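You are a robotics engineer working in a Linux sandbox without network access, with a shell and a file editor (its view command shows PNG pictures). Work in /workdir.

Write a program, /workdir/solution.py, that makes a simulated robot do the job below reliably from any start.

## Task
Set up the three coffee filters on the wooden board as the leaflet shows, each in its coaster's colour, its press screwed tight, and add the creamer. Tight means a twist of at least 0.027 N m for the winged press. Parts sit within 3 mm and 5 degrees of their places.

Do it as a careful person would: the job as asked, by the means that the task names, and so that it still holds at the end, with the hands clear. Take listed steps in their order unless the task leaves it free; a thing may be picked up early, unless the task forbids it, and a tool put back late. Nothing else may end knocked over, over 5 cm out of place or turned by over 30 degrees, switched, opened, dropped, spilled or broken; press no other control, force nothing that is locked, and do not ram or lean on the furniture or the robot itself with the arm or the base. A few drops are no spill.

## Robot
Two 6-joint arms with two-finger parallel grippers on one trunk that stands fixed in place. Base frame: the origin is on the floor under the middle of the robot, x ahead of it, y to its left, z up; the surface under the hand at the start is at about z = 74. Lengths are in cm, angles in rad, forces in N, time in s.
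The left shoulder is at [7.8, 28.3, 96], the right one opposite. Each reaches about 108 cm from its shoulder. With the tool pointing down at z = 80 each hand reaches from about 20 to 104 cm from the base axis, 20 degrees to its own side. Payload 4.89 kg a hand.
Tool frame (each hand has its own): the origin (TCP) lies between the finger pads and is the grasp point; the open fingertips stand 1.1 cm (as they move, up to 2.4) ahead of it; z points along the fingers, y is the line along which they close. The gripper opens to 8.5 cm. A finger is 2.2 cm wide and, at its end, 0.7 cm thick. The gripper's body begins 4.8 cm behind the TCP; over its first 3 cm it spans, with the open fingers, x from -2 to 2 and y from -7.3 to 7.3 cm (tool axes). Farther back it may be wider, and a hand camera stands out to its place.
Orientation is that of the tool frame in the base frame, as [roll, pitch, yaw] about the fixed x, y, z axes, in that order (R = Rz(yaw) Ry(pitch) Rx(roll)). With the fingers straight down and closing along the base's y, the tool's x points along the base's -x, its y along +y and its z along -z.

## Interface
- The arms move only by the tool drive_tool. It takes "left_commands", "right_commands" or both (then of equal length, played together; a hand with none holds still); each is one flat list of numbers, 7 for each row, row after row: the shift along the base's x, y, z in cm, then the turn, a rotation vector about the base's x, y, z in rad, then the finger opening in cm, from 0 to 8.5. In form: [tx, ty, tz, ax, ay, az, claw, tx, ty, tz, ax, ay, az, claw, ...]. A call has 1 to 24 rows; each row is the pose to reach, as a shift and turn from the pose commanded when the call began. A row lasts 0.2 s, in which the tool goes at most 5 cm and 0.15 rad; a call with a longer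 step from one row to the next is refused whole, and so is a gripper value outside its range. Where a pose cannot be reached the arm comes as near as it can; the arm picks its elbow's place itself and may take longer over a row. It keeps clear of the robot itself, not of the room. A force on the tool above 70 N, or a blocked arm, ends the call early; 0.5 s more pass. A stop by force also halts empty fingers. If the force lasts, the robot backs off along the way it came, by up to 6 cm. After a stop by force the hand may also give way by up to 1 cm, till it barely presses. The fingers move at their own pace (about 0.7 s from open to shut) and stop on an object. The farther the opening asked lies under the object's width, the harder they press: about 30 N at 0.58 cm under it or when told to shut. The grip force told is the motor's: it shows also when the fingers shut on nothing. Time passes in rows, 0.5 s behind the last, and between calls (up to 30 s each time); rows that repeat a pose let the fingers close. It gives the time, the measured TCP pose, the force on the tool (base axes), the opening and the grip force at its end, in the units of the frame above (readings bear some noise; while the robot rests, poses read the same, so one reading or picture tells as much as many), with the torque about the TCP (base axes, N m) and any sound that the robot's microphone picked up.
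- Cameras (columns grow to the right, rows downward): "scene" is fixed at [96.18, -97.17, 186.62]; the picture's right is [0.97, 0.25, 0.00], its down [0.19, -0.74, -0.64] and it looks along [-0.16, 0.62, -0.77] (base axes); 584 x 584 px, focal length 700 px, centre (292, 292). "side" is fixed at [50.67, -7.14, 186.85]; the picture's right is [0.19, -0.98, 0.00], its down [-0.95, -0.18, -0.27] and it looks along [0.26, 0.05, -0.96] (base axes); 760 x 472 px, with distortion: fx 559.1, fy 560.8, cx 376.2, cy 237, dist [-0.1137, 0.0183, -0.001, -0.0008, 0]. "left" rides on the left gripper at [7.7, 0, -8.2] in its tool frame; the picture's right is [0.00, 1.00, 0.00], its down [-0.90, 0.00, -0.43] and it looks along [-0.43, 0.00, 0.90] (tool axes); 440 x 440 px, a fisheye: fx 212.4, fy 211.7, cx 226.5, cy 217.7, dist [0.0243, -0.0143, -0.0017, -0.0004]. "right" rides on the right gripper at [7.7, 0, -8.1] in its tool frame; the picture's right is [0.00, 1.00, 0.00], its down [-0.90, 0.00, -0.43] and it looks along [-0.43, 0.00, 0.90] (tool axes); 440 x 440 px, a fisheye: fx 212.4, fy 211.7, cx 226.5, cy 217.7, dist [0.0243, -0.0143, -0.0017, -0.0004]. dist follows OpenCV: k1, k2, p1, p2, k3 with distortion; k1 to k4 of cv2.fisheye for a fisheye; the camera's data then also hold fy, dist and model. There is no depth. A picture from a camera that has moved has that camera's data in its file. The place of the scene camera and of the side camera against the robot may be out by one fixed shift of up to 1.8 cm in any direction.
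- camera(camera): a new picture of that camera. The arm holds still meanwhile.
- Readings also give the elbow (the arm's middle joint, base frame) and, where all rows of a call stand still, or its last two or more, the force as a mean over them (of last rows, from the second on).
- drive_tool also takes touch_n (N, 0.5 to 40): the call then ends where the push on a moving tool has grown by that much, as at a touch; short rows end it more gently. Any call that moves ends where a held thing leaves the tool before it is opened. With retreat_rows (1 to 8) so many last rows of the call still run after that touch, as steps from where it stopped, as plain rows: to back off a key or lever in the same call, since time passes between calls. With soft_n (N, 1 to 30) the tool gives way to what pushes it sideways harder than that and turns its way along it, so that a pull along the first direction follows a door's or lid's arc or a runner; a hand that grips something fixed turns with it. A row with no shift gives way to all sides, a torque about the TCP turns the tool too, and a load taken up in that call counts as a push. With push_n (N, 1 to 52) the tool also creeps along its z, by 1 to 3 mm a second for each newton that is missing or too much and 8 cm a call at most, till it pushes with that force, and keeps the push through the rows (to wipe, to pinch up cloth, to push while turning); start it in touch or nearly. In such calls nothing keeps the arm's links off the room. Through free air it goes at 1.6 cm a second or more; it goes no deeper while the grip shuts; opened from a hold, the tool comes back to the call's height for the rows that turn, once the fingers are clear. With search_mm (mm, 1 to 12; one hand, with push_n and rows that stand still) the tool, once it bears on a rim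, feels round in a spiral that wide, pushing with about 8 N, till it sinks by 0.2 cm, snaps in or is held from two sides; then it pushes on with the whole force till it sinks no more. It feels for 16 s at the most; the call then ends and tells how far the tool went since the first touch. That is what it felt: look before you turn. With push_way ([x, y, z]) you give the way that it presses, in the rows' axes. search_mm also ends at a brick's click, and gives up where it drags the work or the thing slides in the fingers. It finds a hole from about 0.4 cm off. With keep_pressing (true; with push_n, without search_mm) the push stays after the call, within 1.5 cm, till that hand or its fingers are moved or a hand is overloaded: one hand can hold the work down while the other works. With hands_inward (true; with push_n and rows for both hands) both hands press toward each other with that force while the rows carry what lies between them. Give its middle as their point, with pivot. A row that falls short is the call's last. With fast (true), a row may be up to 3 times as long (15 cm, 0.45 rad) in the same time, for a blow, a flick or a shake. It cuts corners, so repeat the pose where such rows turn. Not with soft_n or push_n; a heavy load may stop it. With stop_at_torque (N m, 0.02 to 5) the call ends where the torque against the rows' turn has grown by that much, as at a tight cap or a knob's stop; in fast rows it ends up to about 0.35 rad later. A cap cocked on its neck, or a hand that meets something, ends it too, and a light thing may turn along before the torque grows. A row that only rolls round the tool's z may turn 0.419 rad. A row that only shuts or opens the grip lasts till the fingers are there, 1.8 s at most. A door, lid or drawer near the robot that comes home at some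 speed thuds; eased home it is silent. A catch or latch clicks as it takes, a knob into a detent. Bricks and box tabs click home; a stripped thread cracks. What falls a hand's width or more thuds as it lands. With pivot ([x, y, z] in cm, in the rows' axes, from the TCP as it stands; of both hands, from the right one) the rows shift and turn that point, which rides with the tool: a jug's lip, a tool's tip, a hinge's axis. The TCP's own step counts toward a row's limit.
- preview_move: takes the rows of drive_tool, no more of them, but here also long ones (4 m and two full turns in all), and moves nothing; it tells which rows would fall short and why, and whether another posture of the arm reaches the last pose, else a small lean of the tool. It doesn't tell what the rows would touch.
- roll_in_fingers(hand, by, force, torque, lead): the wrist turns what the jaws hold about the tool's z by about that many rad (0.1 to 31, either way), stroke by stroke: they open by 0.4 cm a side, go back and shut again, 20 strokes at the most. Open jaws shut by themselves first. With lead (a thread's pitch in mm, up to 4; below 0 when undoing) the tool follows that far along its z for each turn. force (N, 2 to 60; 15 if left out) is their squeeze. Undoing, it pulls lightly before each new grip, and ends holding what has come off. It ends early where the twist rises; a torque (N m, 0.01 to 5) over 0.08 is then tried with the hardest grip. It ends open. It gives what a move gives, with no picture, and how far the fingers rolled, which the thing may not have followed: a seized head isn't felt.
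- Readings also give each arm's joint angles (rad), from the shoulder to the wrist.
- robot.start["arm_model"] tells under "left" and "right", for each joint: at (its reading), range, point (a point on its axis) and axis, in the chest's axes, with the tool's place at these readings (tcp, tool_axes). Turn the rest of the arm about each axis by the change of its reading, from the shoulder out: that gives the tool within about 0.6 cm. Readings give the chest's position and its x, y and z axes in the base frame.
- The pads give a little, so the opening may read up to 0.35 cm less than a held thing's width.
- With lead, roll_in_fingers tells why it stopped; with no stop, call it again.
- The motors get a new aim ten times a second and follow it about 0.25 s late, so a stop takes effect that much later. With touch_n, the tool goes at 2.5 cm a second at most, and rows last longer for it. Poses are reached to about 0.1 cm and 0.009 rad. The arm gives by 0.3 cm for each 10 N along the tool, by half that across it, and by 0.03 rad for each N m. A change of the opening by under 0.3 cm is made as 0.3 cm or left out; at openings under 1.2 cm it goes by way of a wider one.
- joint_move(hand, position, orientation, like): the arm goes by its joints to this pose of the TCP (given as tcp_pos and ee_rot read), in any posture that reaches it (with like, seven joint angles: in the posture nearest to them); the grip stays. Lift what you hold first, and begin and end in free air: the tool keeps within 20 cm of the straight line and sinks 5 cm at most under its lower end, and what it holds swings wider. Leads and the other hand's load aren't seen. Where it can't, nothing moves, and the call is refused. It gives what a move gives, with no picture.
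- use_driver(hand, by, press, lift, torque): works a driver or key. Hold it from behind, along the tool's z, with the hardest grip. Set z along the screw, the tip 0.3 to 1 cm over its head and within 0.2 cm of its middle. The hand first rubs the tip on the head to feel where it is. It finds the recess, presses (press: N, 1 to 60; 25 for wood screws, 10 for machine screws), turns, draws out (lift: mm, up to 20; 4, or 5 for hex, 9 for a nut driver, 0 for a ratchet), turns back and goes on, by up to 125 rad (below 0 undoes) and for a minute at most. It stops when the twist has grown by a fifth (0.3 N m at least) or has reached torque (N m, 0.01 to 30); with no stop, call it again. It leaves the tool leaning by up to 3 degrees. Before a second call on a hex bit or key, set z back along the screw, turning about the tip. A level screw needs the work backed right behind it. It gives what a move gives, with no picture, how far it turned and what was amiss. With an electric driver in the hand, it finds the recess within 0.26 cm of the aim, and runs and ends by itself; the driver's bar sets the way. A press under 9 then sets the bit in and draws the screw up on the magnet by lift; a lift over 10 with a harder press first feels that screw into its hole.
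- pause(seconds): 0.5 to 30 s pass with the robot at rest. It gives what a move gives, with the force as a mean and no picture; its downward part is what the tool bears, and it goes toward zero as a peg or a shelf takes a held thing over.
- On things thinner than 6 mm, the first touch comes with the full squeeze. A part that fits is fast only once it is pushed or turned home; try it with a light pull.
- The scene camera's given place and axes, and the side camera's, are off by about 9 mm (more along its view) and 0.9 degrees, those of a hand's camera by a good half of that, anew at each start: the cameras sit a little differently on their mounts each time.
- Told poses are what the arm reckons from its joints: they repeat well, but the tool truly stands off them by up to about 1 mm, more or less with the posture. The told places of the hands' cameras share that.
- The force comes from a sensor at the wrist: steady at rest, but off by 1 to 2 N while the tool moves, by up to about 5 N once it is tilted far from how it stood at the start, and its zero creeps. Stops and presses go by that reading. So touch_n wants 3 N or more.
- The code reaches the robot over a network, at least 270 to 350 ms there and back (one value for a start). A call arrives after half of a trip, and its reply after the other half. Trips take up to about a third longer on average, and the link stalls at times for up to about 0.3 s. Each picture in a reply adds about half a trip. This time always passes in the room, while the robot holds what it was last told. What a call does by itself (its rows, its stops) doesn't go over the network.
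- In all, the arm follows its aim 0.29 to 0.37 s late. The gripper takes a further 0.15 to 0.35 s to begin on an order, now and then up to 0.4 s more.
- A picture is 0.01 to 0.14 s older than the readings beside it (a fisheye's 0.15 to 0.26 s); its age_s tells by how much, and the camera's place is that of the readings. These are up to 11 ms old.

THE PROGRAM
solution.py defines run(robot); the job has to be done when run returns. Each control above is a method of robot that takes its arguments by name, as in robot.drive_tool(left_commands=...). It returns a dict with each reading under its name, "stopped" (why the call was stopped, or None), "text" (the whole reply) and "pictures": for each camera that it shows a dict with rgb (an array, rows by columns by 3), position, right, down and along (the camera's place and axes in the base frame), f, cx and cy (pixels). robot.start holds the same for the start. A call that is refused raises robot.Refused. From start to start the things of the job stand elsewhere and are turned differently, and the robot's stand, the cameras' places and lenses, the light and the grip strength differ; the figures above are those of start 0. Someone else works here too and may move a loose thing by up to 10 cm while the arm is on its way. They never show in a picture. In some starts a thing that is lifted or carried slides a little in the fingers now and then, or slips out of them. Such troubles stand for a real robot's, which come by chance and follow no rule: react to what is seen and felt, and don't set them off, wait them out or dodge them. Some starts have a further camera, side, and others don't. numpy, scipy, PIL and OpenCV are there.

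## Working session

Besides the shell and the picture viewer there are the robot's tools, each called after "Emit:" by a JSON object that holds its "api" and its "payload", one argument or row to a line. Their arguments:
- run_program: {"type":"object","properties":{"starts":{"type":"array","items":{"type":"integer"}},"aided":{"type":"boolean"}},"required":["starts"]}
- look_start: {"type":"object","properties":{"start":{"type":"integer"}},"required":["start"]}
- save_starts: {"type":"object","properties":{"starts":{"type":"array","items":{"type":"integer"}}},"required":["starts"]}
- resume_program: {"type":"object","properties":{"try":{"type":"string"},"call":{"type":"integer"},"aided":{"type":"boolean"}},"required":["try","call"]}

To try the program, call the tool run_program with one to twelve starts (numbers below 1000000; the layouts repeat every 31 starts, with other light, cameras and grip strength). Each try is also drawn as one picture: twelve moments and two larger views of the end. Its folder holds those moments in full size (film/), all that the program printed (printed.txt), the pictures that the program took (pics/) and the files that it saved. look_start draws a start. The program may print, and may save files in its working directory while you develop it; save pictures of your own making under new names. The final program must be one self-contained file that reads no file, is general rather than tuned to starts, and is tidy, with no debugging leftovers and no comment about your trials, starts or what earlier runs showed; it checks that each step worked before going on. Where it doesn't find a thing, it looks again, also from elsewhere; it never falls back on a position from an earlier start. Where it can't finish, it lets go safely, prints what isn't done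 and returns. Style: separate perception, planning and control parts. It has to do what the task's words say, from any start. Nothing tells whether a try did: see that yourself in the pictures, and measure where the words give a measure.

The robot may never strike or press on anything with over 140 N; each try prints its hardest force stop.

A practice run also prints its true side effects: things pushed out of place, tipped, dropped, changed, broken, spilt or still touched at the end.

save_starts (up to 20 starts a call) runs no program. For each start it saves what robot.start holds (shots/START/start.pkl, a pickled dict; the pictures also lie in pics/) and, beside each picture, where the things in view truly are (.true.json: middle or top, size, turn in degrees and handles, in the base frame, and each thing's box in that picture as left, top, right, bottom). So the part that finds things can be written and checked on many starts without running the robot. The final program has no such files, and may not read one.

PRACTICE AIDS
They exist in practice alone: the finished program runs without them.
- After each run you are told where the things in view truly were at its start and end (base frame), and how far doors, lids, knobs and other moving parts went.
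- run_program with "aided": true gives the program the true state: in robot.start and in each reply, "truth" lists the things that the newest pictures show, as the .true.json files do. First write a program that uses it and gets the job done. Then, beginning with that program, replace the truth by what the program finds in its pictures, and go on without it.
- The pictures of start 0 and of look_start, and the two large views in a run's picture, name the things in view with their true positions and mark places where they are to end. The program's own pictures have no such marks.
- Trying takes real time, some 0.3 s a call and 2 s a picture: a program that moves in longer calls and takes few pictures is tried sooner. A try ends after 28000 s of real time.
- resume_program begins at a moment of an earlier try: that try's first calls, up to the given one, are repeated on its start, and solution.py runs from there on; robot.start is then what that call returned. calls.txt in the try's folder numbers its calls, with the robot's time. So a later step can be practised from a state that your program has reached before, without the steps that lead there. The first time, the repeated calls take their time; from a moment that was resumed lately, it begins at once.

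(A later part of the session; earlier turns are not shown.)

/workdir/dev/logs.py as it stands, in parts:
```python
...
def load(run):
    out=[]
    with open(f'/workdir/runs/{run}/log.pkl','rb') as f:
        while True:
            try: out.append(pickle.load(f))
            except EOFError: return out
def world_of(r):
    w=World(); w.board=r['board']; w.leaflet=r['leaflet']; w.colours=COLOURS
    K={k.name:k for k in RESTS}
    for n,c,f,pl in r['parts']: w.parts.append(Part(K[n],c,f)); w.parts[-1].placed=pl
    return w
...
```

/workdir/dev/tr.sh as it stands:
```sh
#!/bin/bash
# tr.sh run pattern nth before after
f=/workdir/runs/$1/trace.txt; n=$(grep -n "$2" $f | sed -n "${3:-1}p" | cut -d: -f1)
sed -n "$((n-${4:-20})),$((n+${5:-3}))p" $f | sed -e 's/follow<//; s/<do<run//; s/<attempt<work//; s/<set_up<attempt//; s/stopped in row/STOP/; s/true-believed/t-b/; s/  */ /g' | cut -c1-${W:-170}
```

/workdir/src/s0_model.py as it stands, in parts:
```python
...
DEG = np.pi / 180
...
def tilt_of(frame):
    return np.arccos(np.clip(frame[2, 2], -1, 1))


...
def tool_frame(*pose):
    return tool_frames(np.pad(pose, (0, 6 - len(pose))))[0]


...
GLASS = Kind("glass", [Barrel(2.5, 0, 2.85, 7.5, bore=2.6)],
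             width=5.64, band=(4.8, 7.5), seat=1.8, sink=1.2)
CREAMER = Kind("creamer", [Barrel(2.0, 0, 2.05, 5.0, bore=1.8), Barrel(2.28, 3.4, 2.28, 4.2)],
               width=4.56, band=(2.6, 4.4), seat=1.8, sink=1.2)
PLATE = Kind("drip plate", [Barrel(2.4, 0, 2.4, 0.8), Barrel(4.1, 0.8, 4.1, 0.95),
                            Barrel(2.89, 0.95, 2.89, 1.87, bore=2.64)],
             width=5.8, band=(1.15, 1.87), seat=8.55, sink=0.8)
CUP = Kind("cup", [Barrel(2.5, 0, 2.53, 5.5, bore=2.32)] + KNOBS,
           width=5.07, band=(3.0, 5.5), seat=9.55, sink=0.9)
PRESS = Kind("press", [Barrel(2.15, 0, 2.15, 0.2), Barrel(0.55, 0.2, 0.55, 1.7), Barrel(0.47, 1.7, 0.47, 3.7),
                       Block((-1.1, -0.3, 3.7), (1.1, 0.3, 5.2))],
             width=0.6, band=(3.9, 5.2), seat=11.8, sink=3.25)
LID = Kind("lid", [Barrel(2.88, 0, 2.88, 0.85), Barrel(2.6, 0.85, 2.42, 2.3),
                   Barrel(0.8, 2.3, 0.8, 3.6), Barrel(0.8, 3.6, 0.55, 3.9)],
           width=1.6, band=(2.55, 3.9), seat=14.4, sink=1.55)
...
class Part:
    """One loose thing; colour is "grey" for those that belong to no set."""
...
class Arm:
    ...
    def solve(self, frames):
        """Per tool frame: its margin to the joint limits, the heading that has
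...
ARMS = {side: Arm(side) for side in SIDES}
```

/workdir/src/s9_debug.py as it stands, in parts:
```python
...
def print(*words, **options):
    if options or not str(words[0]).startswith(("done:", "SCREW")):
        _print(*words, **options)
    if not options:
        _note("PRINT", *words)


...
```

```bash
cd /workdir && cat src/s4_job.py
```

```text
from s1_perception import *  # build: drop
from s3_control import *  # build: drop

# ============================================================================
# The job
# ============================================================================

# Views of the coasters that show how a hand camera sits: slant, and heading from the arm's own.
CALIBRATION_VIEWS = ((0, 0), (0, 75), (35, 30), (35, -35), (0, -75))
# Points of the table, from the middle coaster, that each hand looks at to find the parts.
SURVEY_POINTS = {"left": ((-12, 16), (-8, 40), (18, 40), (14, 14)),
                 "right": ((14, -14), (22, -42), (-8, -45), (-12, -18))}
TRIES = 4
TIGHT_TWIST = 0.027
PUSH, HARD_PUSH = 14.0, 22.0    # N; the push on a press keeps its cup from turning along too soon


class Moved(Trouble):
    """A part is not where the plan had it."""


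class Job:
    def __init__(self, robot):
        self.rig, self.world = Rig(robot), World()
        self.planner = Planner(self.world)
        self.mounts = {side: np.eye(4) for side in SIDES}
        self.loads = dict.fromkeys(SIDES)
        self.busy = "right"
        self.stacks = {colour: [] for colour in (*COLOURS, "grey")}
        self.tight = set()

    # ---- moving and looking ------------------------------------------------

    def use(self, side):
        """Makes this hand the one that works; the other one leaves the table."""
        other = SIDES[1 - SIDES.index(side)]
        if np.linalg.norm((self.rig.frame(other) - self.planner.park(other))[:3]) > 1.0:
            self.go(other, self.planner.park(other))
        self.busy = side

    def go(self, side, goal):
        load = self.loads[side]
        way = self.planner.route(side, self.rig.frame(side), goal, max(self.rig.width(side), self.rig.opening[side]),
                                 load, self.rig.frame(SIDES[1 - SIDES.index(side)]))
        if way is None:
            raise Trouble("there is no clear way")
        self.rig.follow(side, way, 1.0 if load is None else 0.7)

    def look(self, side):
        pieces = []
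        for hand in SIDES:
            frame, load = self.rig.frame(hand), self.loads[hand]
            own = hand_pieces(self.rig.width(hand))
            pieces += [(carry(frame, piece.centres), piece.radius) for piece in (own[:-3] if hand == side else own)]
            arm = ARMS[hand].solve(frame[None])[2][0]
            pieces += [(centre[None], radius + 0.5) for centre, radius in zip(arm, Arm.RADII)]
            if load is not None:
                load.part.frame = frame @ load.frame
        return Picture(self.rig.photograph(side), pieces, self.mounts[side], self.world)

    def look_at(self, side, point, distance, slant=0.0, direction=None):
        self.planner.wary = True
        try:
            self.use(side)
            views = self.planner.viewpoints(side, point, distance, self.rig.frame(side), slant, direction)
            if not views:
                raise Trouble("there is no place to look from")
            self.go(side, views[0])
        finally:
            self.planner.wary = False
        self.rig.open_to(side, 8.5)
        return self.look(side)

    def circle_round(self, point, distance, count):
        """Yields views of a point, one from above and the others from different sides."""
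        side = self.busy if abs(point[1]) < 25 else SIDES[int(point[1] < 0)]
        own = heading(point[:2] - Arm.BASE[:2] * [1, ARMS[side].sign])
        for slant, direction in ((12, None), (35, own + 45 * DEG), (35, own - 45 * DEG))[:count]:
            yield self.look_at(side, point, distance, slant * DEG, direction)

    # ---- getting to know the table -----------------------------------------

    def find_board(self):
        for side in SIDES:
            start = self.rig.frame(side)
            self.rig.shift_to(side, tool_frame(min(start[0, 3], 60), np.clip(start[1, 3], -25, 25), 103), 1.0)
        self.rig.shift_to("left", self.planner.park("left"), 1.0)
        for x, y, angle in ((70, -5, 0), (68, -5, 40), (74, -15, 0), (62, 5, 20)):
            self.rig.shift_to("right", tool_frame(x, y, 100, angle * DEG), 1.0)
            found = find_coasters(self.look("right"))
            if found:
                self.world.board, self.world.colours = found
                return
        raise Trouble("the board with its coasters is not to be seen")

    def survey(self, side, distance=34, slant=0.0):
        return [self.look_at(side, (self.world.board @ shift(*point))[:3, 3], distance, slant)
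                for point in SURVEY_POINTS[side]]

    def get_bearings(self):
        """Finds the board, how the hand cameras sit, the leaflet and the parts."""
        world = self.world
        if world.board is None:
            self.find_board()
        row = carry(world.board, np.array([[0, -3.5, BOARD_HEIGHT + COASTER_HEIGHT]]))[0]
        rings, views = {}, {}
        for side in SIDES[::-1]:
            own = -25 * ARMS[side].sign
            rings[side] = [self.look_at(side, row, 24, slant * DEG, (own + angle) * DEG)
                           for slant, angle in CALIBRATION_VIEWS]
            views[side] = rings[side] + self.survey(side)
        board, mounts, support = calibrate(rings, world.board)
        if support < SURE:
            raise Trouble("the coasters do not show where the cameras sit")
        world.board, self.mounts = board, mounts

        def interpreted():
            for side in SIDES:
                for picture in views[side]:
                    picture.interpret(self.mounts[side], world)
            return views["left"] + views["right"]

        world.leaflet = find_leaflet(interpreted(), world.board)
        world.parts = []
        world.parts += find_parts(interpreted(), world, ALL_PARTS)
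        self.search()

    def search(self, near=None):
        """Looks for the parts that are missing: near a point first, then all over the table."""
        world, pictures = self.world, []
        rounds = [partial(self.circle_round, np.append(near[:2], TABLE), 32, 2)] if near is not None else []
        rounds += [partial(self.survey, side, distance, slant * DEG) for distance, slant in ((34, 0), (28, 30))
                   for side in sorted(SIDES, key=lambda side: side != self.busy)]
        for take_pictures in rounds:
            if not world.missing():
                break
            for picture in take_pictures():
                self.forget_gone(picture)
                pictures.append(picture)
            for part in find_parts(pictures, world, world.missing(), fallen=True):
                close = list(self.circle_round(part.middle, 24, 3))
                world.parts += find_parts(close, world, world.missing(), fallen=True)

    def forget_gone(self, picture):
        """Forgets the loose parts that the picture no longer shows at their places, and returns them."""
        parts = self.world.parts
        gone = [part for part in parts if not part.placed and part.on_table and is_gone(picture, part, parts)]
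        for part in gone:
            print(f"the {part} is no longer where it was")
            parts.remove(part)
        return gone

    # ---- taking and putting ------------------------------------------------

    def pick(self, part, side, grip):
        rig = self.rig
        self.use(side)
        if rig.opening[side] < opening_for(grip.width):
            rig.open_to(side, opening_for(grip.width))
        self.go(side, backed_off(grip.frame))
        picture = self.look(side)
        if gone := self.forget_gone(picture):
            raise Moved("the table has changed", gone[0].middle)
        target = self.regrip(picture, part, grip.frame, 1.0)
        rig.open_to(side, opening_for(grip.width))
        rig.shift_to(side, backed_off(target, 5.0))
        try:
            if rig.feel_to(side, target):
                raise Trouble(f"the fingers touched something on their way to the {part}")
            target = self.regrip(self.look(side), part, target, 0.5)
            if np.linalg.norm((target - rig.frame(side))[:3, 3]) > 0.15:
                rig.feel_to(side, target, 0.1)
            rig.close_on(side, grip.width)
        except Trouble:
            rig.shift_to(side, backed_off(rig.frame(side)))
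            raise
        tool, lift = rig.frame(side), lift_of(part)
        held = inverse(tool) @ part.frame
        gripped = held @ shift(z=np.mean(part.kind.band) if grip.firm else part.kind.height / 2)
        self.loads[side] = Load(part, shift(y=-gripped[1, 3]) @ held)
        rig.shift_to(side, lift @ tool, 0.3)

    def regrip(self, picture, part, tool, limit):
        """The tool frame of a grip, moved with the part to where the picture shows it."""
        middle, bearing = part.middle, part.bearing
        frame = find_again(picture, part, self.world.parts)
        if frame is None:
            self.world.parts.remove(part)
            raise Moved(f"the {part} is not where it was", middle)
        part.frame = frame
        turned = wrap(part.bearing - bearing, np.pi)
        if np.linalg.norm(part.middle - middle) > limit or abs(turned) > 20 * DEG:
            raise Moved(f"the {part} has moved", part.middle)
        return shift(*part.middle) @ turn(Z * turned * (part.lying or part.kind is PRESS)) @ shift(*-middle) @ tool

    def measure_load(self, side, picture):
        load, tool = self.loads[side], self.rig.frame(side)
        frame, fit = fit_in_hand(picture, tool, load.part, self.world.parts)
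        if fit.support > 0.3:
            load.part.frame = frame
            self.loads[side] = Load(load.part, inverse(tool) @ frame)

    def bring(self, side, goal, bearer=None):
        """Lowers the held part onto the goal until it bears. Returns the frame that the part has there."""
        rig, up = self.rig, shift(z=goal.sink + HOVER)
        options = self.planner.placings(side, self.loads[side], rig.width(side), goal, rig.frame(side))
        if not options:
            raise Trouble("the hand cannot reach the place as it holds the part")
        tool = options[0][1]
        place = tool @ self.loads[side].frame
        if bearer is not None:
            rim = carry(bearer.frame, circle(2.6, bearer.kind.height, 16))
            self.go(side, self.planner.sight_of(side, up @ tool, rig.width(side), self.loads[side], rim))
            picture = self.look(side)
            self.measure_load(side, picture)
            self.locate(picture, bearer)
            place[:2, 3] = bearer.frame[:2, 3]
        self.go(side, up @ place @ inverse(self.loads[side].frame))
        for offset in np.vstack([np.zeros((2, 3)), circle(0.15, 0, 6)[[0, 3, 1, 4, 2, 5]]]):
            self.measure_load(side, self.look(side))
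            tool = shift(*offset) @ place @ inverse(self.loads[side].frame)
            rig.shift_to(side, shift(z=goal.sink + 0.6) @ tool, 0.3)
            if not rig.feel_to(side, shift(z=-0.9) @ tool, 0.25, 3.0):
                raise Trouble("nothing bore the part where it should stand")
            if rig.frame(side)[2, 3] - tool[2, 3] < (0.35 if bearer else 0.8):
                return place
            rig.shift_to(side, up @ tool, 0.3)
        raise Trouble("the part does not go into its place")

    def locate(self, picture, part):
        """Corrects where a coaster or a set-up part stands."""
        frame, fit = fit_on_stack(picture, part, self.world.parts)
        if fit.support < 0.35:
            raise Trouble(f"the {part} is not to be seen at its place")
        part.frame = shift(*(frame - part.frame)[:2, 3]) @ part.frame

    def release(self, side, frame):
        self.loads[side].part.frame = frame
        self.loads[side] = None
        self.rig.open_to(side, min(8.5, self.rig.width(side) + 1.4))
        self.rig.shift_to(side, backed_off(self.rig.frame(side), APPROACH - 1), 0.4)

    def put_aside(self, side, goal):
        part = self.loads[side].part
        self.release(side, self.bring(side, goal))
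        if tilt_of(part.frame) > 5 * DEG and (part.kind is not PRESS or abs(part.frame[2, 0]) < 0.9):
            self.world.parts.remove(part)
            self.search(part.middle)

    def fetch(self, kind, colour):
        """Gets a part for the step into a hand, moving it or its neighbours first if need be. Returns the hand."""
        goal = self.goal_for(kind, colour)
        for _ in range(6):
            if not self.world.loose(kind, colour):
                self.search()
            parts = self.world.loose(kind, colour)
            if not parts:
                raise Trouble("no such part is to be seen")
            direct = [(transfer.cost, index, transfer) for index, part in enumerate(parts)
                      if (transfer := self.planner.transfer(part, [goal], self.busy))]
            try:
                if direct:
                    _, index, transfer = min(direct)
                    self.pick(parts[index], transfer.side, transfer.grip)
                    return transfer.side
                self.make_room(parts)
            except Moved as change:
                message, point = change.args
                print(message)
                self.search(point)
        raise Trouble("the part could not be brought within reach")

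    def make_room(self, parts):
        """Moves one of the parts to a free spot or, if none can be taken, a near neighbour."""
        neighbours = sorted((other for other in self.world.parts if not other.placed and other not in parts),
                            key=lambda other: min(np.linalg.norm(other.middle - part.middle) for part in parts))
        for part in parts + neighbours[:3]:
            if transfer := self.planner.staging(part, self.busy):
                self.pick(part, transfer.side, transfer.grip)
                self.put_aside(transfer.side, transfer.goal)
                return
        raise Trouble("no hand can take the part")

    # ---- checking the stacks -----------------------------------------------

    def seat_of(self, kind, colour):
        return self.world.coaster(colour) @ shift(z=kind.seat)

    def goal_for(self, kind, colour):
        return Goal(self.seat_of(kind, colour), all_round(UPRIGHT), kind.sink, tuple(self.stacks[colour]))

    def next_kind(self, colour):
        kinds = (CREAMER,) if colour == "grey" else STACK
        return next(iter(kinds[len(self.stacks[colour]):]), None)

    def add(self, part, colour):
        part.placed = True
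        self.stacks[colour].append(part)

    def confirm(self, colour, pictures):
        """Whether any of the pictures shows the top part of a stack sitting right.

        If none does, the part counts as loose again where it is seen, or else as missing.
        """
        stack, seen = self.stacks[colour], []
        part = stack[-1]
        for picture in pictures:
            frame, fit = (fit_in_cup(picture, part, stack[2]) if part.kind is PRESS
                          else fit_on_stack(picture, part, self.world.parts, loose=True))
            if fit.support >= SURE:
                if sits_right(part.kind, inverse(self.seat_of(part.kind, colour)) @ frame):
                    return True
                seen.append((fit.support, frame))
        stack.pop().placed = False
        if part.kind is PRESS:
            self.tight.discard(colour)
        if seen:
            part.frame = max(seen, key=lambda entry: entry[0])[1]
        else:
            self.world.parts.remove(part)
        return False

    def views_of(self, colour):
        stack = self.stacks[colour]
        height = stack[-1].middle[2] - TABLE + 2.0 if stack else BOARD_HEIGHT + COASTER_HEIGHT
        return self.circle_round((self.world.coaster(colour) @ shift(z=height))[:3, 3], 23, 3)

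    def inspect(self, colour):
        """Brings what is known of a stack up to date, also when a part has dropped onto it."""
        while self.stacks[colour] and not self.confirm(colour, self.views_of(colour)):
            print(f"the top of the {colour} stack is not as it should be")
        kind = self.next_kind(colour)
        for tint in {colour, "grey"}:
            if (kind, tint) in self.world.missing():
                part = Part(kind, tint, self.seat_of(kind, colour))
                self.world.parts.append(part)
                self.add(part, colour)
                self.confirm(colour, self.views_of(colour))

    # ---- the steps ---------------------------------------------------------

    def set_up(self, kind, colour):
        stack = self.stacks[colour]
        side = self.fetch(kind, colour)
        part = self.loads[side].part
        coaster = Part(SMALL_COASTER if kind is CREAMER else COASTER, colour,
                       self.world.coaster(colour) @ shift(z=BOARD_HEIGHT))
        place = self.bring(side, self.goal_for(kind, colour), stack[:3][-1] if stack else coaster)
        self.add(part, colour)
        self.release(side, place)
        if kind is not PRESS and not self.confirm(colour, itertools.chain([self.look(side)], self.views_of(colour))):
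            raise Trouble("it does not sit right")

    def tighten(self, colour):
        """Screws a press down until its cup turns along against more than the twist asked for."""
        rig, stack = self.rig, self.stacks[colour]
        cup, press = stack[2:4]
        height = TABLE + THREAD_START + PRESS.band[0] + fingertip(PRESS.width)
        side, span = self.planner.screwing(np.append(cup.frame[:2, 3], height), stack, self.busy)
        self.use(side)
        self.go(side, Winder(rig, side, np.append(cup.frame[:2, 3], height), span, press.bearing).frame(3.2))
        rig.open_to(side, Winder.OPENING)
        picture = self.look(side)
        self.locate(picture, cup)
        press.frame = shift(*(cup.frame - press.frame)[:2, 3]) @ press.frame
        frame, fit = fit_in_cup(picture, press, cup)
        if fit.support < SURE or not sits_right(PRESS, inverse(self.seat_of(PRESS, colour)) @ frame):
            raise Trouble("the press is not to be seen upright in its cup")
        axis = (cup.frame + self.world.coaster(colour))[:2, 3] / 2
        winder = Winder(rig, side, np.append(axis, height), span, heading(frame[:, 0]))
        try:
            winder.take_hold()
            self.screw_down(winder, cup)
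            self.tight.add(colour)
            self.align(winder, cup)
        finally:
            winder.let_go()
            press.frame = shift(*axis, TABLE + THREAD_END) @ turn(Z * winder.angle)

    def knobs(self, side, cup):
        cup.frame = turned_to_knobs([self.look(side)], cup)
        return cup.bearing

    def screw_down(self, winder, cup):
        winder.wind(4.5 * np.pi, PUSH)
        push, followed, before = PUSH, 0, self.knobs(winder.side, cup)
        for _ in range(16):
            twist = winder.wind(np.pi / 2, push)
            after = self.knobs(winder.side, cup)
            followed = followed + 1 if abs(wrap(before - after, np.pi)) > 65 * DEG else 0
            print("SCREW", round(wrap(before - after, np.pi) / DEG), round(twist, 3), push)  # debug
            if followed >= 2 and twist > 1.5 * TIGHT_TWIST:
                return
            push, before = HARD_PUSH if followed >= 2 else push, after
        raise Trouble("the press does not get tight")

    def align(self, winder, cup):
        """Turns the tight press on, and its cup with it, until the knobs point along the board."""
        for _ in range(5):
            error = (cup.bearing - heading(self.world.board[:, 1])) % np.pi
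            if abs(wrap(error, np.pi)) < 2.5 * DEG:
                return
            winder.wind(error - 12 * DEG if error > 30 * DEG else error, PUSH)
            self.knobs(winder.side, cup)

    def steps(self):
        """The next step of each stack that is not finished, in the leaflet's order."""
        todo = []
        for colour in self.world.colours[:2] + ("grey",) + self.world.colours[2:]:
            kind = self.next_kind(colour)
            if kind is LID and colour not in self.tight:
                todo.append(Step(STACK.index(PRESS), f"screwing the {colour} filter's press tight",
                                 partial(self.tighten, colour)))
            elif kind is CREAMER:
                todo.append(Step(0, "the creamer", partial(self.set_up, kind, colour)))
            elif kind is not None:
                todo.append(Step(STACK.index(kind), f"the {kind.name} of the {colour} filter",
                                 partial(self.set_up, kind, colour)))
        return sorted(todo, key=lambda step: step.level)

    # ---- coping with trouble -----------------------------------------------

    def recover(self):
        """After a trouble: an empty hand, clear of everything, and the table near it known again."""
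        rig, side = self.rig, self.busy
        point, load = rig.frame(side)[:3, 3], self.loads[side]
        if load is not None and rig.held[side] is not None:
            self.put_down(side)
        elif load is not None:
            self.loads[side] = None
            self.world.parts.remove(load.part)
            rig.open_to(side, rig.opening[side] + 1.6 if rig.opening[side] < 6.9 else 8.5)
        if rig.frame(side)[2, 3] < TABLE + 22:
            rig.shift_to(side, self.planner.retreat(side, rig.frame(side), rig.width(side)), 0.4)
        for colour in self.stacks:
            if np.linalg.norm(self.world.coaster(colour)[:2, 3] - point[:2]) < 12:
                self.inspect(colour)
        if not self.world.missing():
            self.forget_gone(next(self.circle_round(np.append(point[:2], TABLE), 28, 1)))
        self.search(point)

    def put_down(self, side):
        """Puts what the hand holds onto a free spot or, failing that, straight down."""
        rig, part = self.rig, self.loads[side].part
        rig.shift_to(side, shift(z=part.kind.sink + HOVER) @ rig.frame(side), 0.3)
        self.measure_load(side, self.look(side))
        goal = self.planner.way_out(side, self.loads[side], rig.width(side), rig.frame(side))
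        if goal is not None:
            self.put_aside(side, goal)
        else:
            rig.feel_to(side, shift(z=TABLE - rig.frame(side)[2, 3]) @ rig.frame(side))
            self.release(side, rig.frame(side) @ self.loads[side].frame)

    @staticmethod
    def attempt(name, action, tries=1):
        for _ in range(tries):
            try:
                action()
                return True
            except Trouble as trouble:
                print(f"trouble with {name}: {trouble.args[0]}")
        return False

    def work(self):
        """Does the steps, then checks the stacks and mends what is amiss."""
        failures = Counter()
        for _ in range(3):
            while todo := [step for step in self.steps() if failures[step.name] < TRIES]:
                if self.attempt(todo[0].name, todo[0].action):
                    print("done:", todo[0].name)
                else:
                    failures[todo[0].name] += 1
                    self.attempt("clearing up", self.recover, 3)
            before = [step.name for step in self.steps()]
            for colour in self.stacks:
                self.attempt(f"checking the {colour} stack", partial(self.inspect, colour), 2)
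            if [step.name for step in self.steps()] == before:
                return

    def do(self):
        if not self.attempt("finding the things", self.get_bearings, 3):
            print("NOT DONE: the whole job")
            return
        self.work()
        for side in SIDES:
            self.attempt("moving the hands clear", partial(self.use, side), 2)
        for step in self.steps():
            print(f"NOT DONE: {step.name}, and what comes after it there")


Step = namedtuple("Step", "level name action")


def run(robot):
    Job(robot).do()
```

```bash
cd /workdir && for s in 1 2 3 4 5 6; do echo "== $s"; grep PRINT runs/015_start$s/trace.txt | grep -v "done:\|SCREW" | cut -c1-150 | uniq -f3 | head -20; done
```

```text
== 1
[ 530  1103.3] PRINT trouble with the press of the blue filter: the part does not go into its place
[ 547  1136.8] PRINT the press is no longer where it was
[ 691  1435.6] PRINT trouble with the lid of the red filter: the part does not go into its place
[ 802  1652.4] PRINT trouble with the lid of the blue filter: the part does not go into its place
[ 848  1744.5] PRINT cpu 60.2 sim 1744.5
== 2
[ 310   653.7] PRINT trouble with the press of the gold filter: there is no clear way
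[ 374   786.4] PRINT trouble with the press of the gold filter: the part does not go into its place
[ 380   798.2] PRINT trouble with clearing up: nothing bore the part where it should stand
[ 627  1293.9] PRINT trouble with the lid of the red filter: the part does not go into its place
[ 734  1507.6] PRINT cpu 57.3 sim 1507.6
== 3
[ 521  1077.6] PRINT trouble with the lid of the gold filter: the arm fell short of a pose
[ 522  1079.1] PRINT trouble with clearing up: the arm fell short of a pose
[ 525  1084.7] PRINT trouble with the lid of the gold filter: there is no clear way
[ 526  1087.0] PRINT trouble with clearing up: there is no clear way
[ 526  1087.0] PRINT trouble with the lid of the gold filter: there is no clear way
[ 526  1087.0] PRINT trouble with clearing up: there is no clear way
[ 526  1087.0] PRINT trouble with the lid of the gold filter: there is no clear way
[ 526  1087.0] PRINT trouble with clearing up: there is no clear way
[ 526  1087.0] PRINT trouble with the lid of the blue filter: there is no clear way
[ 526  1087.0] PRINT trouble with clearing up: there is no clear way
[ 526  1087.0] PRINT trouble with the lid of the blue filter: there is no clear way
[ 526  1087.0] PRINT trouble with clearing up: there is no clear way
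[ 526  1087.0] PRINT trouble with the lid of the blue filter: there is no clear way
[ 526  1087.0] PRINT trouble with clearing up: there is no clear way
[ 526  1087.0] PRINT trouble with the lid of the blue filter: there is no clear way
[ 526  1087.0] PRINT trouble with clearing up: there is no clear way
[ 526  1087.0] PRINT trouble with checking the red stack: there is no clear way
[ 526  1087.0] PRINT trouble with checking the gold stack: there is no clear way
[ 526  1087.0] PRINT trouble with checking the blue stack: there is no clear way
[ 526  1087.0] PRINT trouble with checking the grey stack: there is no clear way
== 4
[  50   107.4] PRINT the glass is not where it was
[ 468   992.2] PRINT trouble with the press of the blue filter: nothing bore the part where it should stand
[ 503  1067.6] PRINT trouble with clearing up: the arm fell short of a pose
[ 539  1121.5] PRINT trouble with clearing up: the part does not go into its place
[ 542  1126.1] PRINT the press is not where it was
[ 560  1170.7] PRINT trouble with the press of the blue filter: the fingers touched something on their way to the press
[ 560  1170.7] PRINT Traceback (most recent call last):
[ 560  1170.7] PRINT cpu 44.0 sim 1170.7
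== 5
[  63   130.9] PRINT the glass is no longer where it was
[  63   130.9] PRINT the table has changed
[ 548  1160.8] PRINT trouble with the lid of the blue filter: it slipped out of the fingers
[ 616  1294.2] PRINT cpu 52.4 sim 1294.2
== 6
[ 347   711.5] PRINT trouble with screwing the gold filter's press tight: the fingers shut to 0.0 cm, not to 0.6 cm
[ 357   729.1] PRINT the top of the gold stack is not as it should be
[ 370   752.3] PRINT trouble with screwing the gold filter's press tight: the press is not to be seen upright in its cup
[ 380   773.6] PRINT the top of the gold stack is not as it should be
[ 393   797.7] PRINT trouble with screwing the gold filter's press tight: the press is not to be seen upright in its cup
[ 418   847.8] PRINT the top of the gold stack is not as it should be
[ 534  1067.8] PRINT trouble with the press of the gold filter: the part does not go into its place
[ 540  1079.5] PRINT trouble with clearing up: nothing bore the part where it should stand
[ 557  1115.8] PRINT the press is not where it was
[ 568  1138.5] PRINT trouble with the press of the gold filter: there is no clear way
[ 568  1138.5] PRINT Traceback (most recent call last):
[ 568  1138.5] PRINT cpu 55.0 sim 1138.5
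```

```bash
cd /workdir && dev/tr.sh 015_start3 "fell short" 1 22 12
```

```text
[ 506 1049.7] TRUTH load gold lid t-b [-0.12 -0.03 0.14] true [73.0, -10.0, 93.2] tilt 1 / 0.8 yaw 171.0 / 0
[ 507 1052.2] L 4 [ 73.03 -10.01 95.65] [ -0. -10. -0.] w 0.8 1.55 15.9 F [2.1 1.8 0.2] Tz 0.03 shift_to<bring<set_up
[ 508 1055.1] L 13 {'touch_n': 3.0} [ 73.05 -10.07 93.97] [ -0. -10. -0.] w 0.8 1.55 15.6 F [2.2 1.7 1.2] Tz 0.05 STOP 9 (left hand): feel_to<bring
[ 509 1057.0] L 5 [ 73.1 -10.01 96.21] [ -0. -10. -0.] w 0.8 1.55 14.9 F [ 1.5 1.4 -0.1] Tz 0.04 shift_to<bring<set_up
[ 510 1057.0] LOOK 122 left bring<set_up
[ 510 1057.0] LOAD moved [-0.05 -0.02 0.03] [ 0. -0.7 0. ]
[ 510 1057.0] TRUTH load gold lid t-b [-0.19 -0.06 0.26] true [72.7, -10.0, 93.3] tilt 1 / 0.6 yaw 171.0 / 0
[ 511 1059.4] L 4 [73.3 -9.95 95.67] [ -1. -11. -0.] w 0.8 1.55 15.3 F [ 1.6 0.8 -0.1] Tz 0.02 shift_to<bring<set_up
[ 512 1062.2] L 13 {'touch_n': 3.0} [73.32 -9.89 94. ] [ -1. -11. -0.] w 0.8 1.55 15.4 F [1.8 0.9 1.7] Tz 0.01 STOP 10 (left hand): feel_to<bring
[ 513 1064.3] L 5 [73.13 -9.81 96.17] [ -1. -11. -0.] w 0.8 1.55 15.0 F [2. 1.5 0.3] Tz 0.03 shift_to<bring<set_up
[ 514 1064.3] LOOK 123 left bring<set_up
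[ 514 1064.3] LOAD moved [-0.03 -0.03 -0. ] [ 0. -0.5 0. ]
[ 514 1064.3] TRUTH load gold lid t-b [-0.1 -0.03 0.2 ] true [72.8, -9.8, 93.2] tilt 1 / 0.7 yaw 171.0 / 0
[ 515 1066.3] L 4 [73.17 -9.95 96.07] [ -1. -11. -0.] w 0.8 1.55 15.4 F [2.1 1.3 0.4] Tz 0.03 shift_to<bring<set_up
[ 516 1069.3] L 14 {'touch_n': 3.0} [73.15 -9.99 93.98] [ -1. -11. -0.] w 0.8 1.55 15.0 F [2.4 1.7 1.2] Tz 0.04 STOP 11 (left hand): feel_to<bring
[ 517 1071.0] L 5 [ 72.98 -10.08 95.86] [ -1. -11. -0.] w 0.8 1.55 15.3 F [ 1.9 1.7 -0.3] Tz 0.03 shift_to<bring<set_up
[ 518 1071.0] LOOK 124 left bring<set_up
[ 518 1071.0] LOAD moved [-0.02 0.07 0.03] [-0. -0.5 -0. ]
[ 518 1071.0] TRUTH load gold lid t-b [-0.12 -0.12 0.23] true [72.6, -10.1, 92.9] tilt 1 / 0.7 yaw 171.0 / 0
[ 519 1073.6] L 4 [72.97 -9.81 95.61] [ -0. -12. -0.] w 0.8 1.55 15.6 F [1.9 1.7 0.3] Tz 0.03 shift_to<bring<set_up
[ 520 1076.2] L 12 {'touch_n': 3.0} [73.26 -9.94 94.01] [ -0. -12. -0.] w 0.8 1.55 15.2 F [1.8 1.4 0.8] Tz 0.04 STOP 9 (left hand): feel_to<bring
[ 521 1077.6] L 5 [73.17 -9.97 94.3 ] [ -1. -12. 0.] w 0.8 1.55 15.5 F [1.8 1.3 0. ] Tz 0.04 shift_to<bring<set_up
[ 521 1077.6] PRINT trouble with the lid of the gold filter: the arm fell short of a pose
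[ 522 1079.1] L 6 [73.1 -9.83 95.26] [ -1. -12. -0.] w 0.8 1.55 15.0 F [1.9 1.7 0. ] Tz 0.04 shift_to<put_down<recover
[ 522 1079.1] PRINT trouble with clearing up: the arm fell short of a pose
[ 523 1080.7] L 6 [72.95 -9.74 96.17] [ -1. -12. -0.] w 0.8 1.55 15.2 F [2. 1.5 0. ] Tz 0.03 shift_to<put_down<recover
[ 523 1080.7] PRINT trouble with clearing up: the arm fell short of a pose
[ 524 1082.2] L 6 [72.78 -9.63 97.06] [ -1. -11. -0.] w 0.8 1.55 15.5 F [1.7 1.3 0.1] Tz 0.02 shift_to<put_down<recover
[ 524 1082.2] PRINT trouble with clearing up: the arm fell short of a pose
[ 525 1084.7] L 1 [72.78 -9.63 97.06] [ -1. -11. -0.] w 3.6 3.6 0.0 F [2. 1.4 0.3] Tz 0.03 ['heard: thud'] open_to<pick<fetch<set_up
[ 525 1084.7] PRINT trouble with the lid of the gold filter: there is no clear way
[ 526 1087.0] L 1 [72.78 -9.63 97.05] [ -1. -11. -0.] w 5.2 5.2 0.0 F [2. 1.4 0.3] Tz 0.02 ['heard: thud'] open_to<recover
[ 526 1087.0] PRINT trouble with clearing up: there is no clear way
[ 526 1087.0] PRINT trouble with clearing up: there is no clear way
[ 526 1087.0] PRINT trouble with clearing up: there is no clear way
```

```bash
cd /workdir && dev/tr.sh 015_start3 "fell short" 1 62 -22; cd dev && python3 -c "
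from logs import *
for p in [(73.03,-10.01,95.65,0,-10),(73.05,-10.07,93.97,0,-10),(73.17,-9.97,94.3,-1,-12),(73.1,-9.83,95.26,-1,-12),(72.78,-9.63,97.06,-1,-11),(73.15,-9.99,96.2,-1,-11)]:
    f=tool_frame(*p[:3],p[3]*DEG,p[4]*DEG); print(p, ARMS['left'].solve(f[None])[0])
"
```

```text
[ 482 1004.2] STACK red lid {'loose': True} [ 0.08 -0.14 -0.33] support 0.57
[ 482 1004.2] TRUTH stack red lid t-b [-0.06 0.06 0.28] true [73.2, 0.6, 90.3] tilt 0 / 0.6 yaw -169.0 / -45
[ 482 1004.2] PRINT done: the lid of the red filter
[ 483 1007.1] L 1 [73.1 0.62 99.71] [-45. -0. 0.] w 3.6 3.6 0.0 F [ 1.4 0.9 -0.8] Tz 0.0 open_to<pick<fetch<set_up
[ 484 1010.1] L 10 [ 58.56 -10.7 86.01] [ 0. -0. 0.] w 3.6 3.6 0.0 F [ 1.1 1.1 -0.1] Tz 0.02 go<pick<fetch
[ 485 1010.1] LOOK 115 left pick<fetch
[ 485 1010.1] TRUTH regrip gold lid t-b [ 0.02 -0.14 -0.05] true [58.5, -10.8, 75.9] tilt 0 / 0.0 yaw 172.0 / 0
[ 486 1012.4] L 4 [ 58.43 -10.6 84.02] [ 0. 0. -0.] w 3.6 3.6 0.1 F [ 1.6 1. -0.1] Tz 0.01 shift_to<pick<fetch
[ 487 1015.8] L 12 {'touch_n': 4.0} [ 58.47 -10.69 78.95] [-0. -0. -0.] w 3.6 3.6 0.0 F [1.4 1.3 0. ] Tz 0.03 feel_to<pick<fetch<set_up
[ 488 1015.8] LOOK 116 left pick<fetch
[ 488 1015.8] TRUTH regrip gold lid t-b [-0.01 -0.14 -0.05] true [58.5, -10.8, 75.9] tilt 0 / 0.0 yaw 172.0 / 0
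[ 489 1017.9] L 1 [ 58.47 -10.7 78.97] [-0. 0. -0.] w 0.8 1.6 15.0 F [ 1. 1.2 -0.2] Tz 0.03 open_to<close_on<pick<fetch
[ 490 1020.1] L 6 [ 58.56 -10.65 81.97] [-0. 0. -0.] w 0.8 1.6 15.3 F [ 1.6 1.1 -0.6] Tz 0.0 shift_to<pick<fetch
[ 491 1025.0] L 19 [78.55 -6.72 97.66] [-0. -0. -0.] w 0.8 1.6 15.0 F [ 1.6 1.3 -0.2] Tz 0.01 go<bring<set_up
[ 492 1025.0] LOOK 117 left bring<set_up
[ 492 1025.0] LOAD moved [ 0.02 0.08 -0.05] [-0. -0.2 -0. ]
[ 492 1025.0] TRUTH load gold lid t-b [-0.05 -0.06 -0.09] true [78.5, -6.7, 94.6] tilt 0 / 0.1 yaw 172.0 / 0
[ 492 1025.0] STACK gold cup {} [ 0.21 0.09 -0.02] support 0.74
[ 492 1025.0] TRUTH stack gold cup t-b [ 0.01 -0.03 0.02] true [73.0, -10.0, 86.3] tilt 0 / 0.0 yaw 96.0 / -88
[ 493 1027.9] L 6 [ 72.95 -10.03 96. ] [-0. -0. -0.] w 0.8 1.6 15.4 F [ 1.2 1.1 -0.5] Tz 0.02 go<bring<set_up
[ 494 1027.9] LOOK 118 left bring<set_up
[ 494 1027.9] LOAD moved [-0.39 0.02 -0.04] [-0. -6.9 -0. ]
[ 494 1027.9] TRUTH load gold lid t-b [-0.11 -0.07 -0.05] true [73.0, -10.0, 93.0] tilt 0 / 6.7 yaw 172.0 / 0
[ 495 1030.9] L 7 [ 73.23 -10.15 95.48] [-0. -7. -0.] w 0.8 1.6 15.4 F [1.8 0.9 0.2] Tz 0.03 shift_to<bring<set_up
[ 496 1033.5] L 13 {'touch_n': 3.0} [ 73.21 -10.07 94.05] [-0. -7. -0.] w 0.8 1.55 14.6 F [1.9 1.3 1.1] Tz 0.03 STOP 9 (left hand): feel_to<bring
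[ 497 1035.5] L 5 [ 73.19 -10.09 96. ] [-0. -7. -0.] w 0.8 1.55 15.5 F [ 1.5 1.4 -0.7] Tz 0.02 shift_to<bring<set_up
[ 498 1035.5] LOOK 119 left bring<set_up
[ 498 1035.5] LOAD moved [-0.12 0. 0.08] [-0. -0.9 -0. ]
[ 498 1035.5] TRUTH load gold lid t-b [-0.17 -0.11 0.03] true [72.9, -10.1, 93.0] tilt 2 / 0.6 yaw 172.0 / 0
[ 499 1037.9] L 4 [ 73.06 -10.04 95.61] [-0. -8. -0.] w 0.8 1.55 15.2 F [ 1.7 1.1 -0.2] Tz 0.02 shift_to<bring<set_up
[ 500 1040.6] L 13 {'touch_n': 3.0} [ 73.21 -10.04 93.95] [-0. -8. -0.] w 0.8 1.55 15.5 F [1.7 1.4 0. ] Tz 0.04 STOP 9 (left hand): feel_to<bring
[ 501 1042.5] L 5 [ 73.07 -10.09 96.15] [-0. -8. 0.] w 0.8 1.55 15.4 F [ 1.9 1. -0.4] Tz 0.01 shift_to<bring<set_up
[ 502 1042.5] LOOK 120 left bring<set_up
[ 502 1042.5] LOAD moved [-0.14 0. 0.08] [-0. -1.6 -0. ]
[ 502 1042.5] TRUTH load gold lid t-b [-0.18 -0.13 0.18] true [72.8, -10.1, 93.2] tilt 1 / 1.5 yaw 171.0 / 0
[ 503 1045.0] L 4 [ 73.33 -10.03 95.63] [-1. -9. -0.] w 0.8 1.55 15.9 F [ 1.4 1.3 -0.1] Tz 0.03 shift_to<bring<set_up
[ 504 1047.7] L 13 {'touch_n': 3.0} [ 73.33 -10.12 93.97] [-1. -9. -0.] w 0.8 1.55 15.3 F [1.8 1.6 0.3] Tz 0.04 STOP 9 (left hand): feel_to<bring
[ 505 1049.7] L 5 [ 73.31 -10.08 96.19] [ -0. -10. 0.] w 0.8 1.55 15.1 F [ 1.7 1.5 -0.3] Tz 0.03 shift_to<bring<set_up
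[ 506 1049.7] LOOK 121 left bring<set_up
[ 506 1049.7] LOAD moved [-0.02 -0.01 -0.01] [-0. -0.9 -0. ]
[ 506 1049.7] TRUTH load gold lid t-b [-0.12 -0.03 0.14] true [73.0, -10.0, 93.2] tilt 1 / 0.8 yaw 171.0 / 0
(73.03, -10.01, 95.65, 0, -10) [0.05]
(73.05, -10.07, 93.97, 0, -10) [0.14]
(73.17, -9.97, 94.3, -1, -12) [-0.16]
(73.1, -9.83, 95.26, -1, -12) [-0.17]
(72.78, -9.63, 97.06, -1, -11) [-0.14]
(73.15, -9.99, 96.2, -1, -11) [-0.17]
```

```bash
cd /workdir && cat dev/logs.py && cat > dev/loads.py <<'EOF'
from logs import *
KN={"glass":GLASS,"plate":PLATE,"cup":CUP,"lid":LID,"creamer":CREAMER,"press":PRESS}
def true_of(part,truth):
    best=None
    for t in truth or []:
        w=t["name"].split()
        if KN.get(w[-1]) is part.kind and part.colour in (w[0],"grey"):
            d=np.array(t["centre"])-part.middle
            if best is None or np.linalg.norm(d)<np.linalg.norm(best[0]): best=(d,t)
    return best
def episodes(run):
    L=load(run); eps=[]; cur=None
    for r in L:
        if r['load'] is None: cur=None; continue
        if cur is None: cur=[]; eps.append(cur)
        cur.append(r)
    return eps
def held_part(r,w):
    f=r['frames'][r['side']]@r['load'][1]
    return min(w.parts,key=lambda p:np.abs(p.frame-f).sum())
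if __name__=='__main__':
  np.set_printoptions(suppress=True,linewidth=200,precision=2)
  for run in sys.argv[1:]:
    for ep in episodes(run):
        first=ep[0]['load'][1]; out=[]
        for r in ep:
            w=world_of(r); p=held_part(r,w); tool=r['frames'][r['side']]
            q=Part(p.kind,p.colour,tool@first); t=true_of(q,r['truth'])
            if t is None: continue
            out.append((r['index'],(tool[:3,:3].T@t[0]).round(1),t[1]['tilt'],round(tilt_of(q.frame)/DEG)))
        big=max([np.linalg.norm(o[1]) for o in out]+[0])
        if big>0.25 or len(out)>2: print(run,ep[0]['load'][0],' | '.join(f"{i} {d} {a}/{b}" for i,d,a,b in out[:5]))
EOF
cd dev && python3 loads.py 015_start{1,2,3,4,5,6}
```

```text
import sys,pickle; sys.path[:0]=['/workdir/src','/workdir/tmp','/workdir/dev']
from s4_job import *
np.set_printoptions(precision=2,suppress=True,linewidth=200)
def load(run):
    out=[]
    with open(f'/workdir/runs/{run}/log.pkl','rb') as f:
        while True:
            try: out.append(pickle.load(f))
            except EOFError: return out
def world_of(r):
    w=World(); w.board=r['board']; w.leaflet=r['leaflet']; w.colours=COLOURS
    K={k.name:k for k in RESTS}
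    for n,c,f,pl in r['parts']: w.parts.append(Part(K[n],c,f)); w.parts[-1].placed=pl
    return w
def pic(r,mount=None):
    pieces=[]
    for hand in SIDES:
        frame=r['frames'][hand]; own=hand_pieces(r['widths'][hand])
        pieces+=[(carry(frame,p.centres),p.radius) for p in (own[:-3] if hand==r['side'] else own)]
        pieces+=[(c[None],q+.5) for c,q in zip(ARMS[hand].solve(frame[None])[2][0],Arm.RADII)]
    p=Picture(r['data'],pieces,r['mount'] if mount is None else mount,world_of(r)); p.rec=r; return p
def grid(ims,n,f='/workdir/tmp/a.png'):
    ims=list(ims)+[ims[0]*0]*(-len(ims)%n); cv2.imwrite(f,np.ascontiguousarray(np.vstack([np.hstack(ims[i:i+n]) for i in range(0,len(ims),n)])[:,:,::-1]))
def bright(rgb): return (255*(rgb/255)**.7).astype(np.uint8)
def outline(im,mask,col):
    cs,_=cv2.findContours(mask.astype(np.uint8),cv2.RETR_LIST,cv2.CHAIN_APPROX_NONE); cv2.drawContours(im,cs,-1,col,1); return im

def draw_part(im,p,part,col=(0,255,0),k=1,o=(0,0)):
    pts,_=part.kind.outline((inverse(part.frame)@p.frame)[:3,3])
    for q in (p.project(carry(part.frame,pts))-o+.5)*k-.5:
        x,y=int(round(q[0])),int(round(q[1]))
        if 0<=x<im.shape[1] and 0<=y<im.shape[0]: im[y,x]=col
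    return im
def crop(p,parts,size=300,pad=14,cols=((0,255,0),(255,0,255),(255,255,0))):
    uv=np.vstack([p.project(carry(q.frame,q.kind.corners)) for q in parts]); c=(uv.max(0)+uv.min(0))/2; h=(uv.max(0)-uv.min(0)).max()/2+pad; k=size/2/h; o=c-h
    im=cv2.warpAffine(bright(p.rgb),np.array([[k,0,(.5-o[0])*k-.5],[0,k,(.5-o[1])*k-.5]]),(size,size),flags=cv2.INTER_CUBIC)
    for q,col in zip(parts,cols): draw_part(im,p,q,col,k,o)
    return im
015_start1 press 71 [ 0.3  0.  -0.1] 1/0 | 72 [ 0.3  0.1 -0.2] 1/0 | 73 [ 0.3  0.  -0.1] 7/7 | 74 [ 0.3  0.1 -0.1] 15/15 | 75 [ 0.3  0.1 -0.1] 15/15
015_start1 press 121 [ 0.3  0.  -0.1] 0/0 | 122 [ 0.2  0.  -0.2] 1/0 | 123 [ 0.3 -0.  -0.1] 1/1 | 124 [ 0.3 -0.1 -0.2] 1/1 | 125 [ 0.2 -0.  -0.1] 9/9
015_start1 lid 157 [ 0.   0.  -0.1] 0/0 | 158 [ 0. -0.  0.] 0/0 | 159 [0. 0. 0.] 1/1 | 160 [ 0. -0. -0.] 1/1 | 161 [0. 0. 0.] 1/2
015_start1 lid 173 [ 0.1 -0.   0. ] 0/0 | 174 [ 0.1 -0.   0. ] 0/0 | 175 [0.1 0.  0. ] 0/0 | 176 [ 0.1 -0.1  0. ] 0/1 | 177 [ 0.  0. -0.] 0/1
015_start1 lid 187 [ 0.1 -0.  -0. ] 0/0 | 188 [-0. -0. -0.] 1/1 | 189 [-0.  -0.1  0. ] 0/2 | 190 [-0.  0.  0.] 2/3 | 191 [-0.1  0.   0. ] 2/3
015_start2 press 89 [ 0.1 -0.1 -0. ] 0/0 | 90 [ 0.1 -0.1 -0.1] 1/0 | 91 [ 0.1 -0.  -0.1] 1/1 | 92 [ 0.1 -0.  -0. ] 1/1 | 93 [ 0.1 -0.1 -0.1] 1/1
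015_start2 lid 138 [ 0.2 -0.1 -0.1] 0/0 | 139 [ 0.2 -0.  -0. ] 1/1 | 140 [ 0.1  0.  -0.1] 1/1 | 141 [ 0.1 -0.  -0.1] 1/2 | 142 [ 0.1 -0.  -0. ] 2/3
015_start2 lid 154 [ 0.2  0.  -0. ] 0/0 | 155 [ 0.1  0.  -0. ] 0/0 | 156 [ 0.1 -0.   0. ] 0/1 | 157 [0.1 0.  0. ] 2/0 | 158 [ 0.1  0.1 -0. ] 1/1
015_start2 lid 163 [ 0.1 -0.  -0.1] 0/0 | 164 [ 0.1 -0.1 -0.1] 2/2 | 165 [-0.1 -0.   0. ] 6/2
015_start2 lid 169 [ 0.1 -0.  -0.1] 0/0 | 170 [0.2 0.  0.1] 0/0 | 171 [ 0.1 -0.   0. ] 2/2
015_start3 lid 117 [0.1 0.  0. ] 0/0 | 118 [-0.  0. -0.] 0/0 | 119 [-0.1 -0.  -0. ] 2/7 | 120 [-0.1 -0.  -0.1] 1/8 | 121 [-0.2  0.1 -0. ] 1/10
015_start4 glass 43 [ 0.1 -0.  -0.2] 0/0 | 44 [ 0.3 -0.  -0.1] 0/0
015_start4 press 117 [ 0.1 -0.  -0. ] 1/0 | 118 [ 0.2  0.  -0.1] 0/0 | 119 [ 0.1 -0.  -0.1] 1/0 | 120 [ 0.2  0.  -0.1] 1/0
015_start4 press 126 [ 0.1 -0.  -0.1] 0/0 | 127 [ 0.  0. -0.] 1/1 | 128 [ 0.1 -0.  -0. ] 0/0 | 129 [ 0.1 -0.1 -0.1] 8/8 | 130 [ 0.2 -0.  -0.2] 3/9
015_start5 creamer 37 [ 0.1 -0.   0.2] 1/0 | 38 [ 0.2 -0.   0.2] 2/1
015_start5 lid 122 [ 0.2 -0.  -0.1] 0/0 | 123 [ 0.2 -0.  -0. ] 0/0 | 124 [-0.  0. -0.] 6/1
015_start5 lid 148 [ 0.1  0.  -0. ] 0/0 | 149 [ 0.  0. -0.] 1/1 | 150 [ 0. -0.  0.] 2/1
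015_start6 cup 56 [ 0.  0. -0.] 0/0 | 57 [ 0. -0.  0.] 0/0 | 58 [-0.  0.  0.] 0/0
015_start6 press 153 [ 0.1  0.  -0.1] 0/0 | 154 [ 0.1  0.  -0. ] 1/0 | 155 [0.7 0.  0.2] 7/9 | 156 [ 0.6 -0.   0.2] 7/9 | 157 [ 0.7 -0.   0.2] 8/8
```

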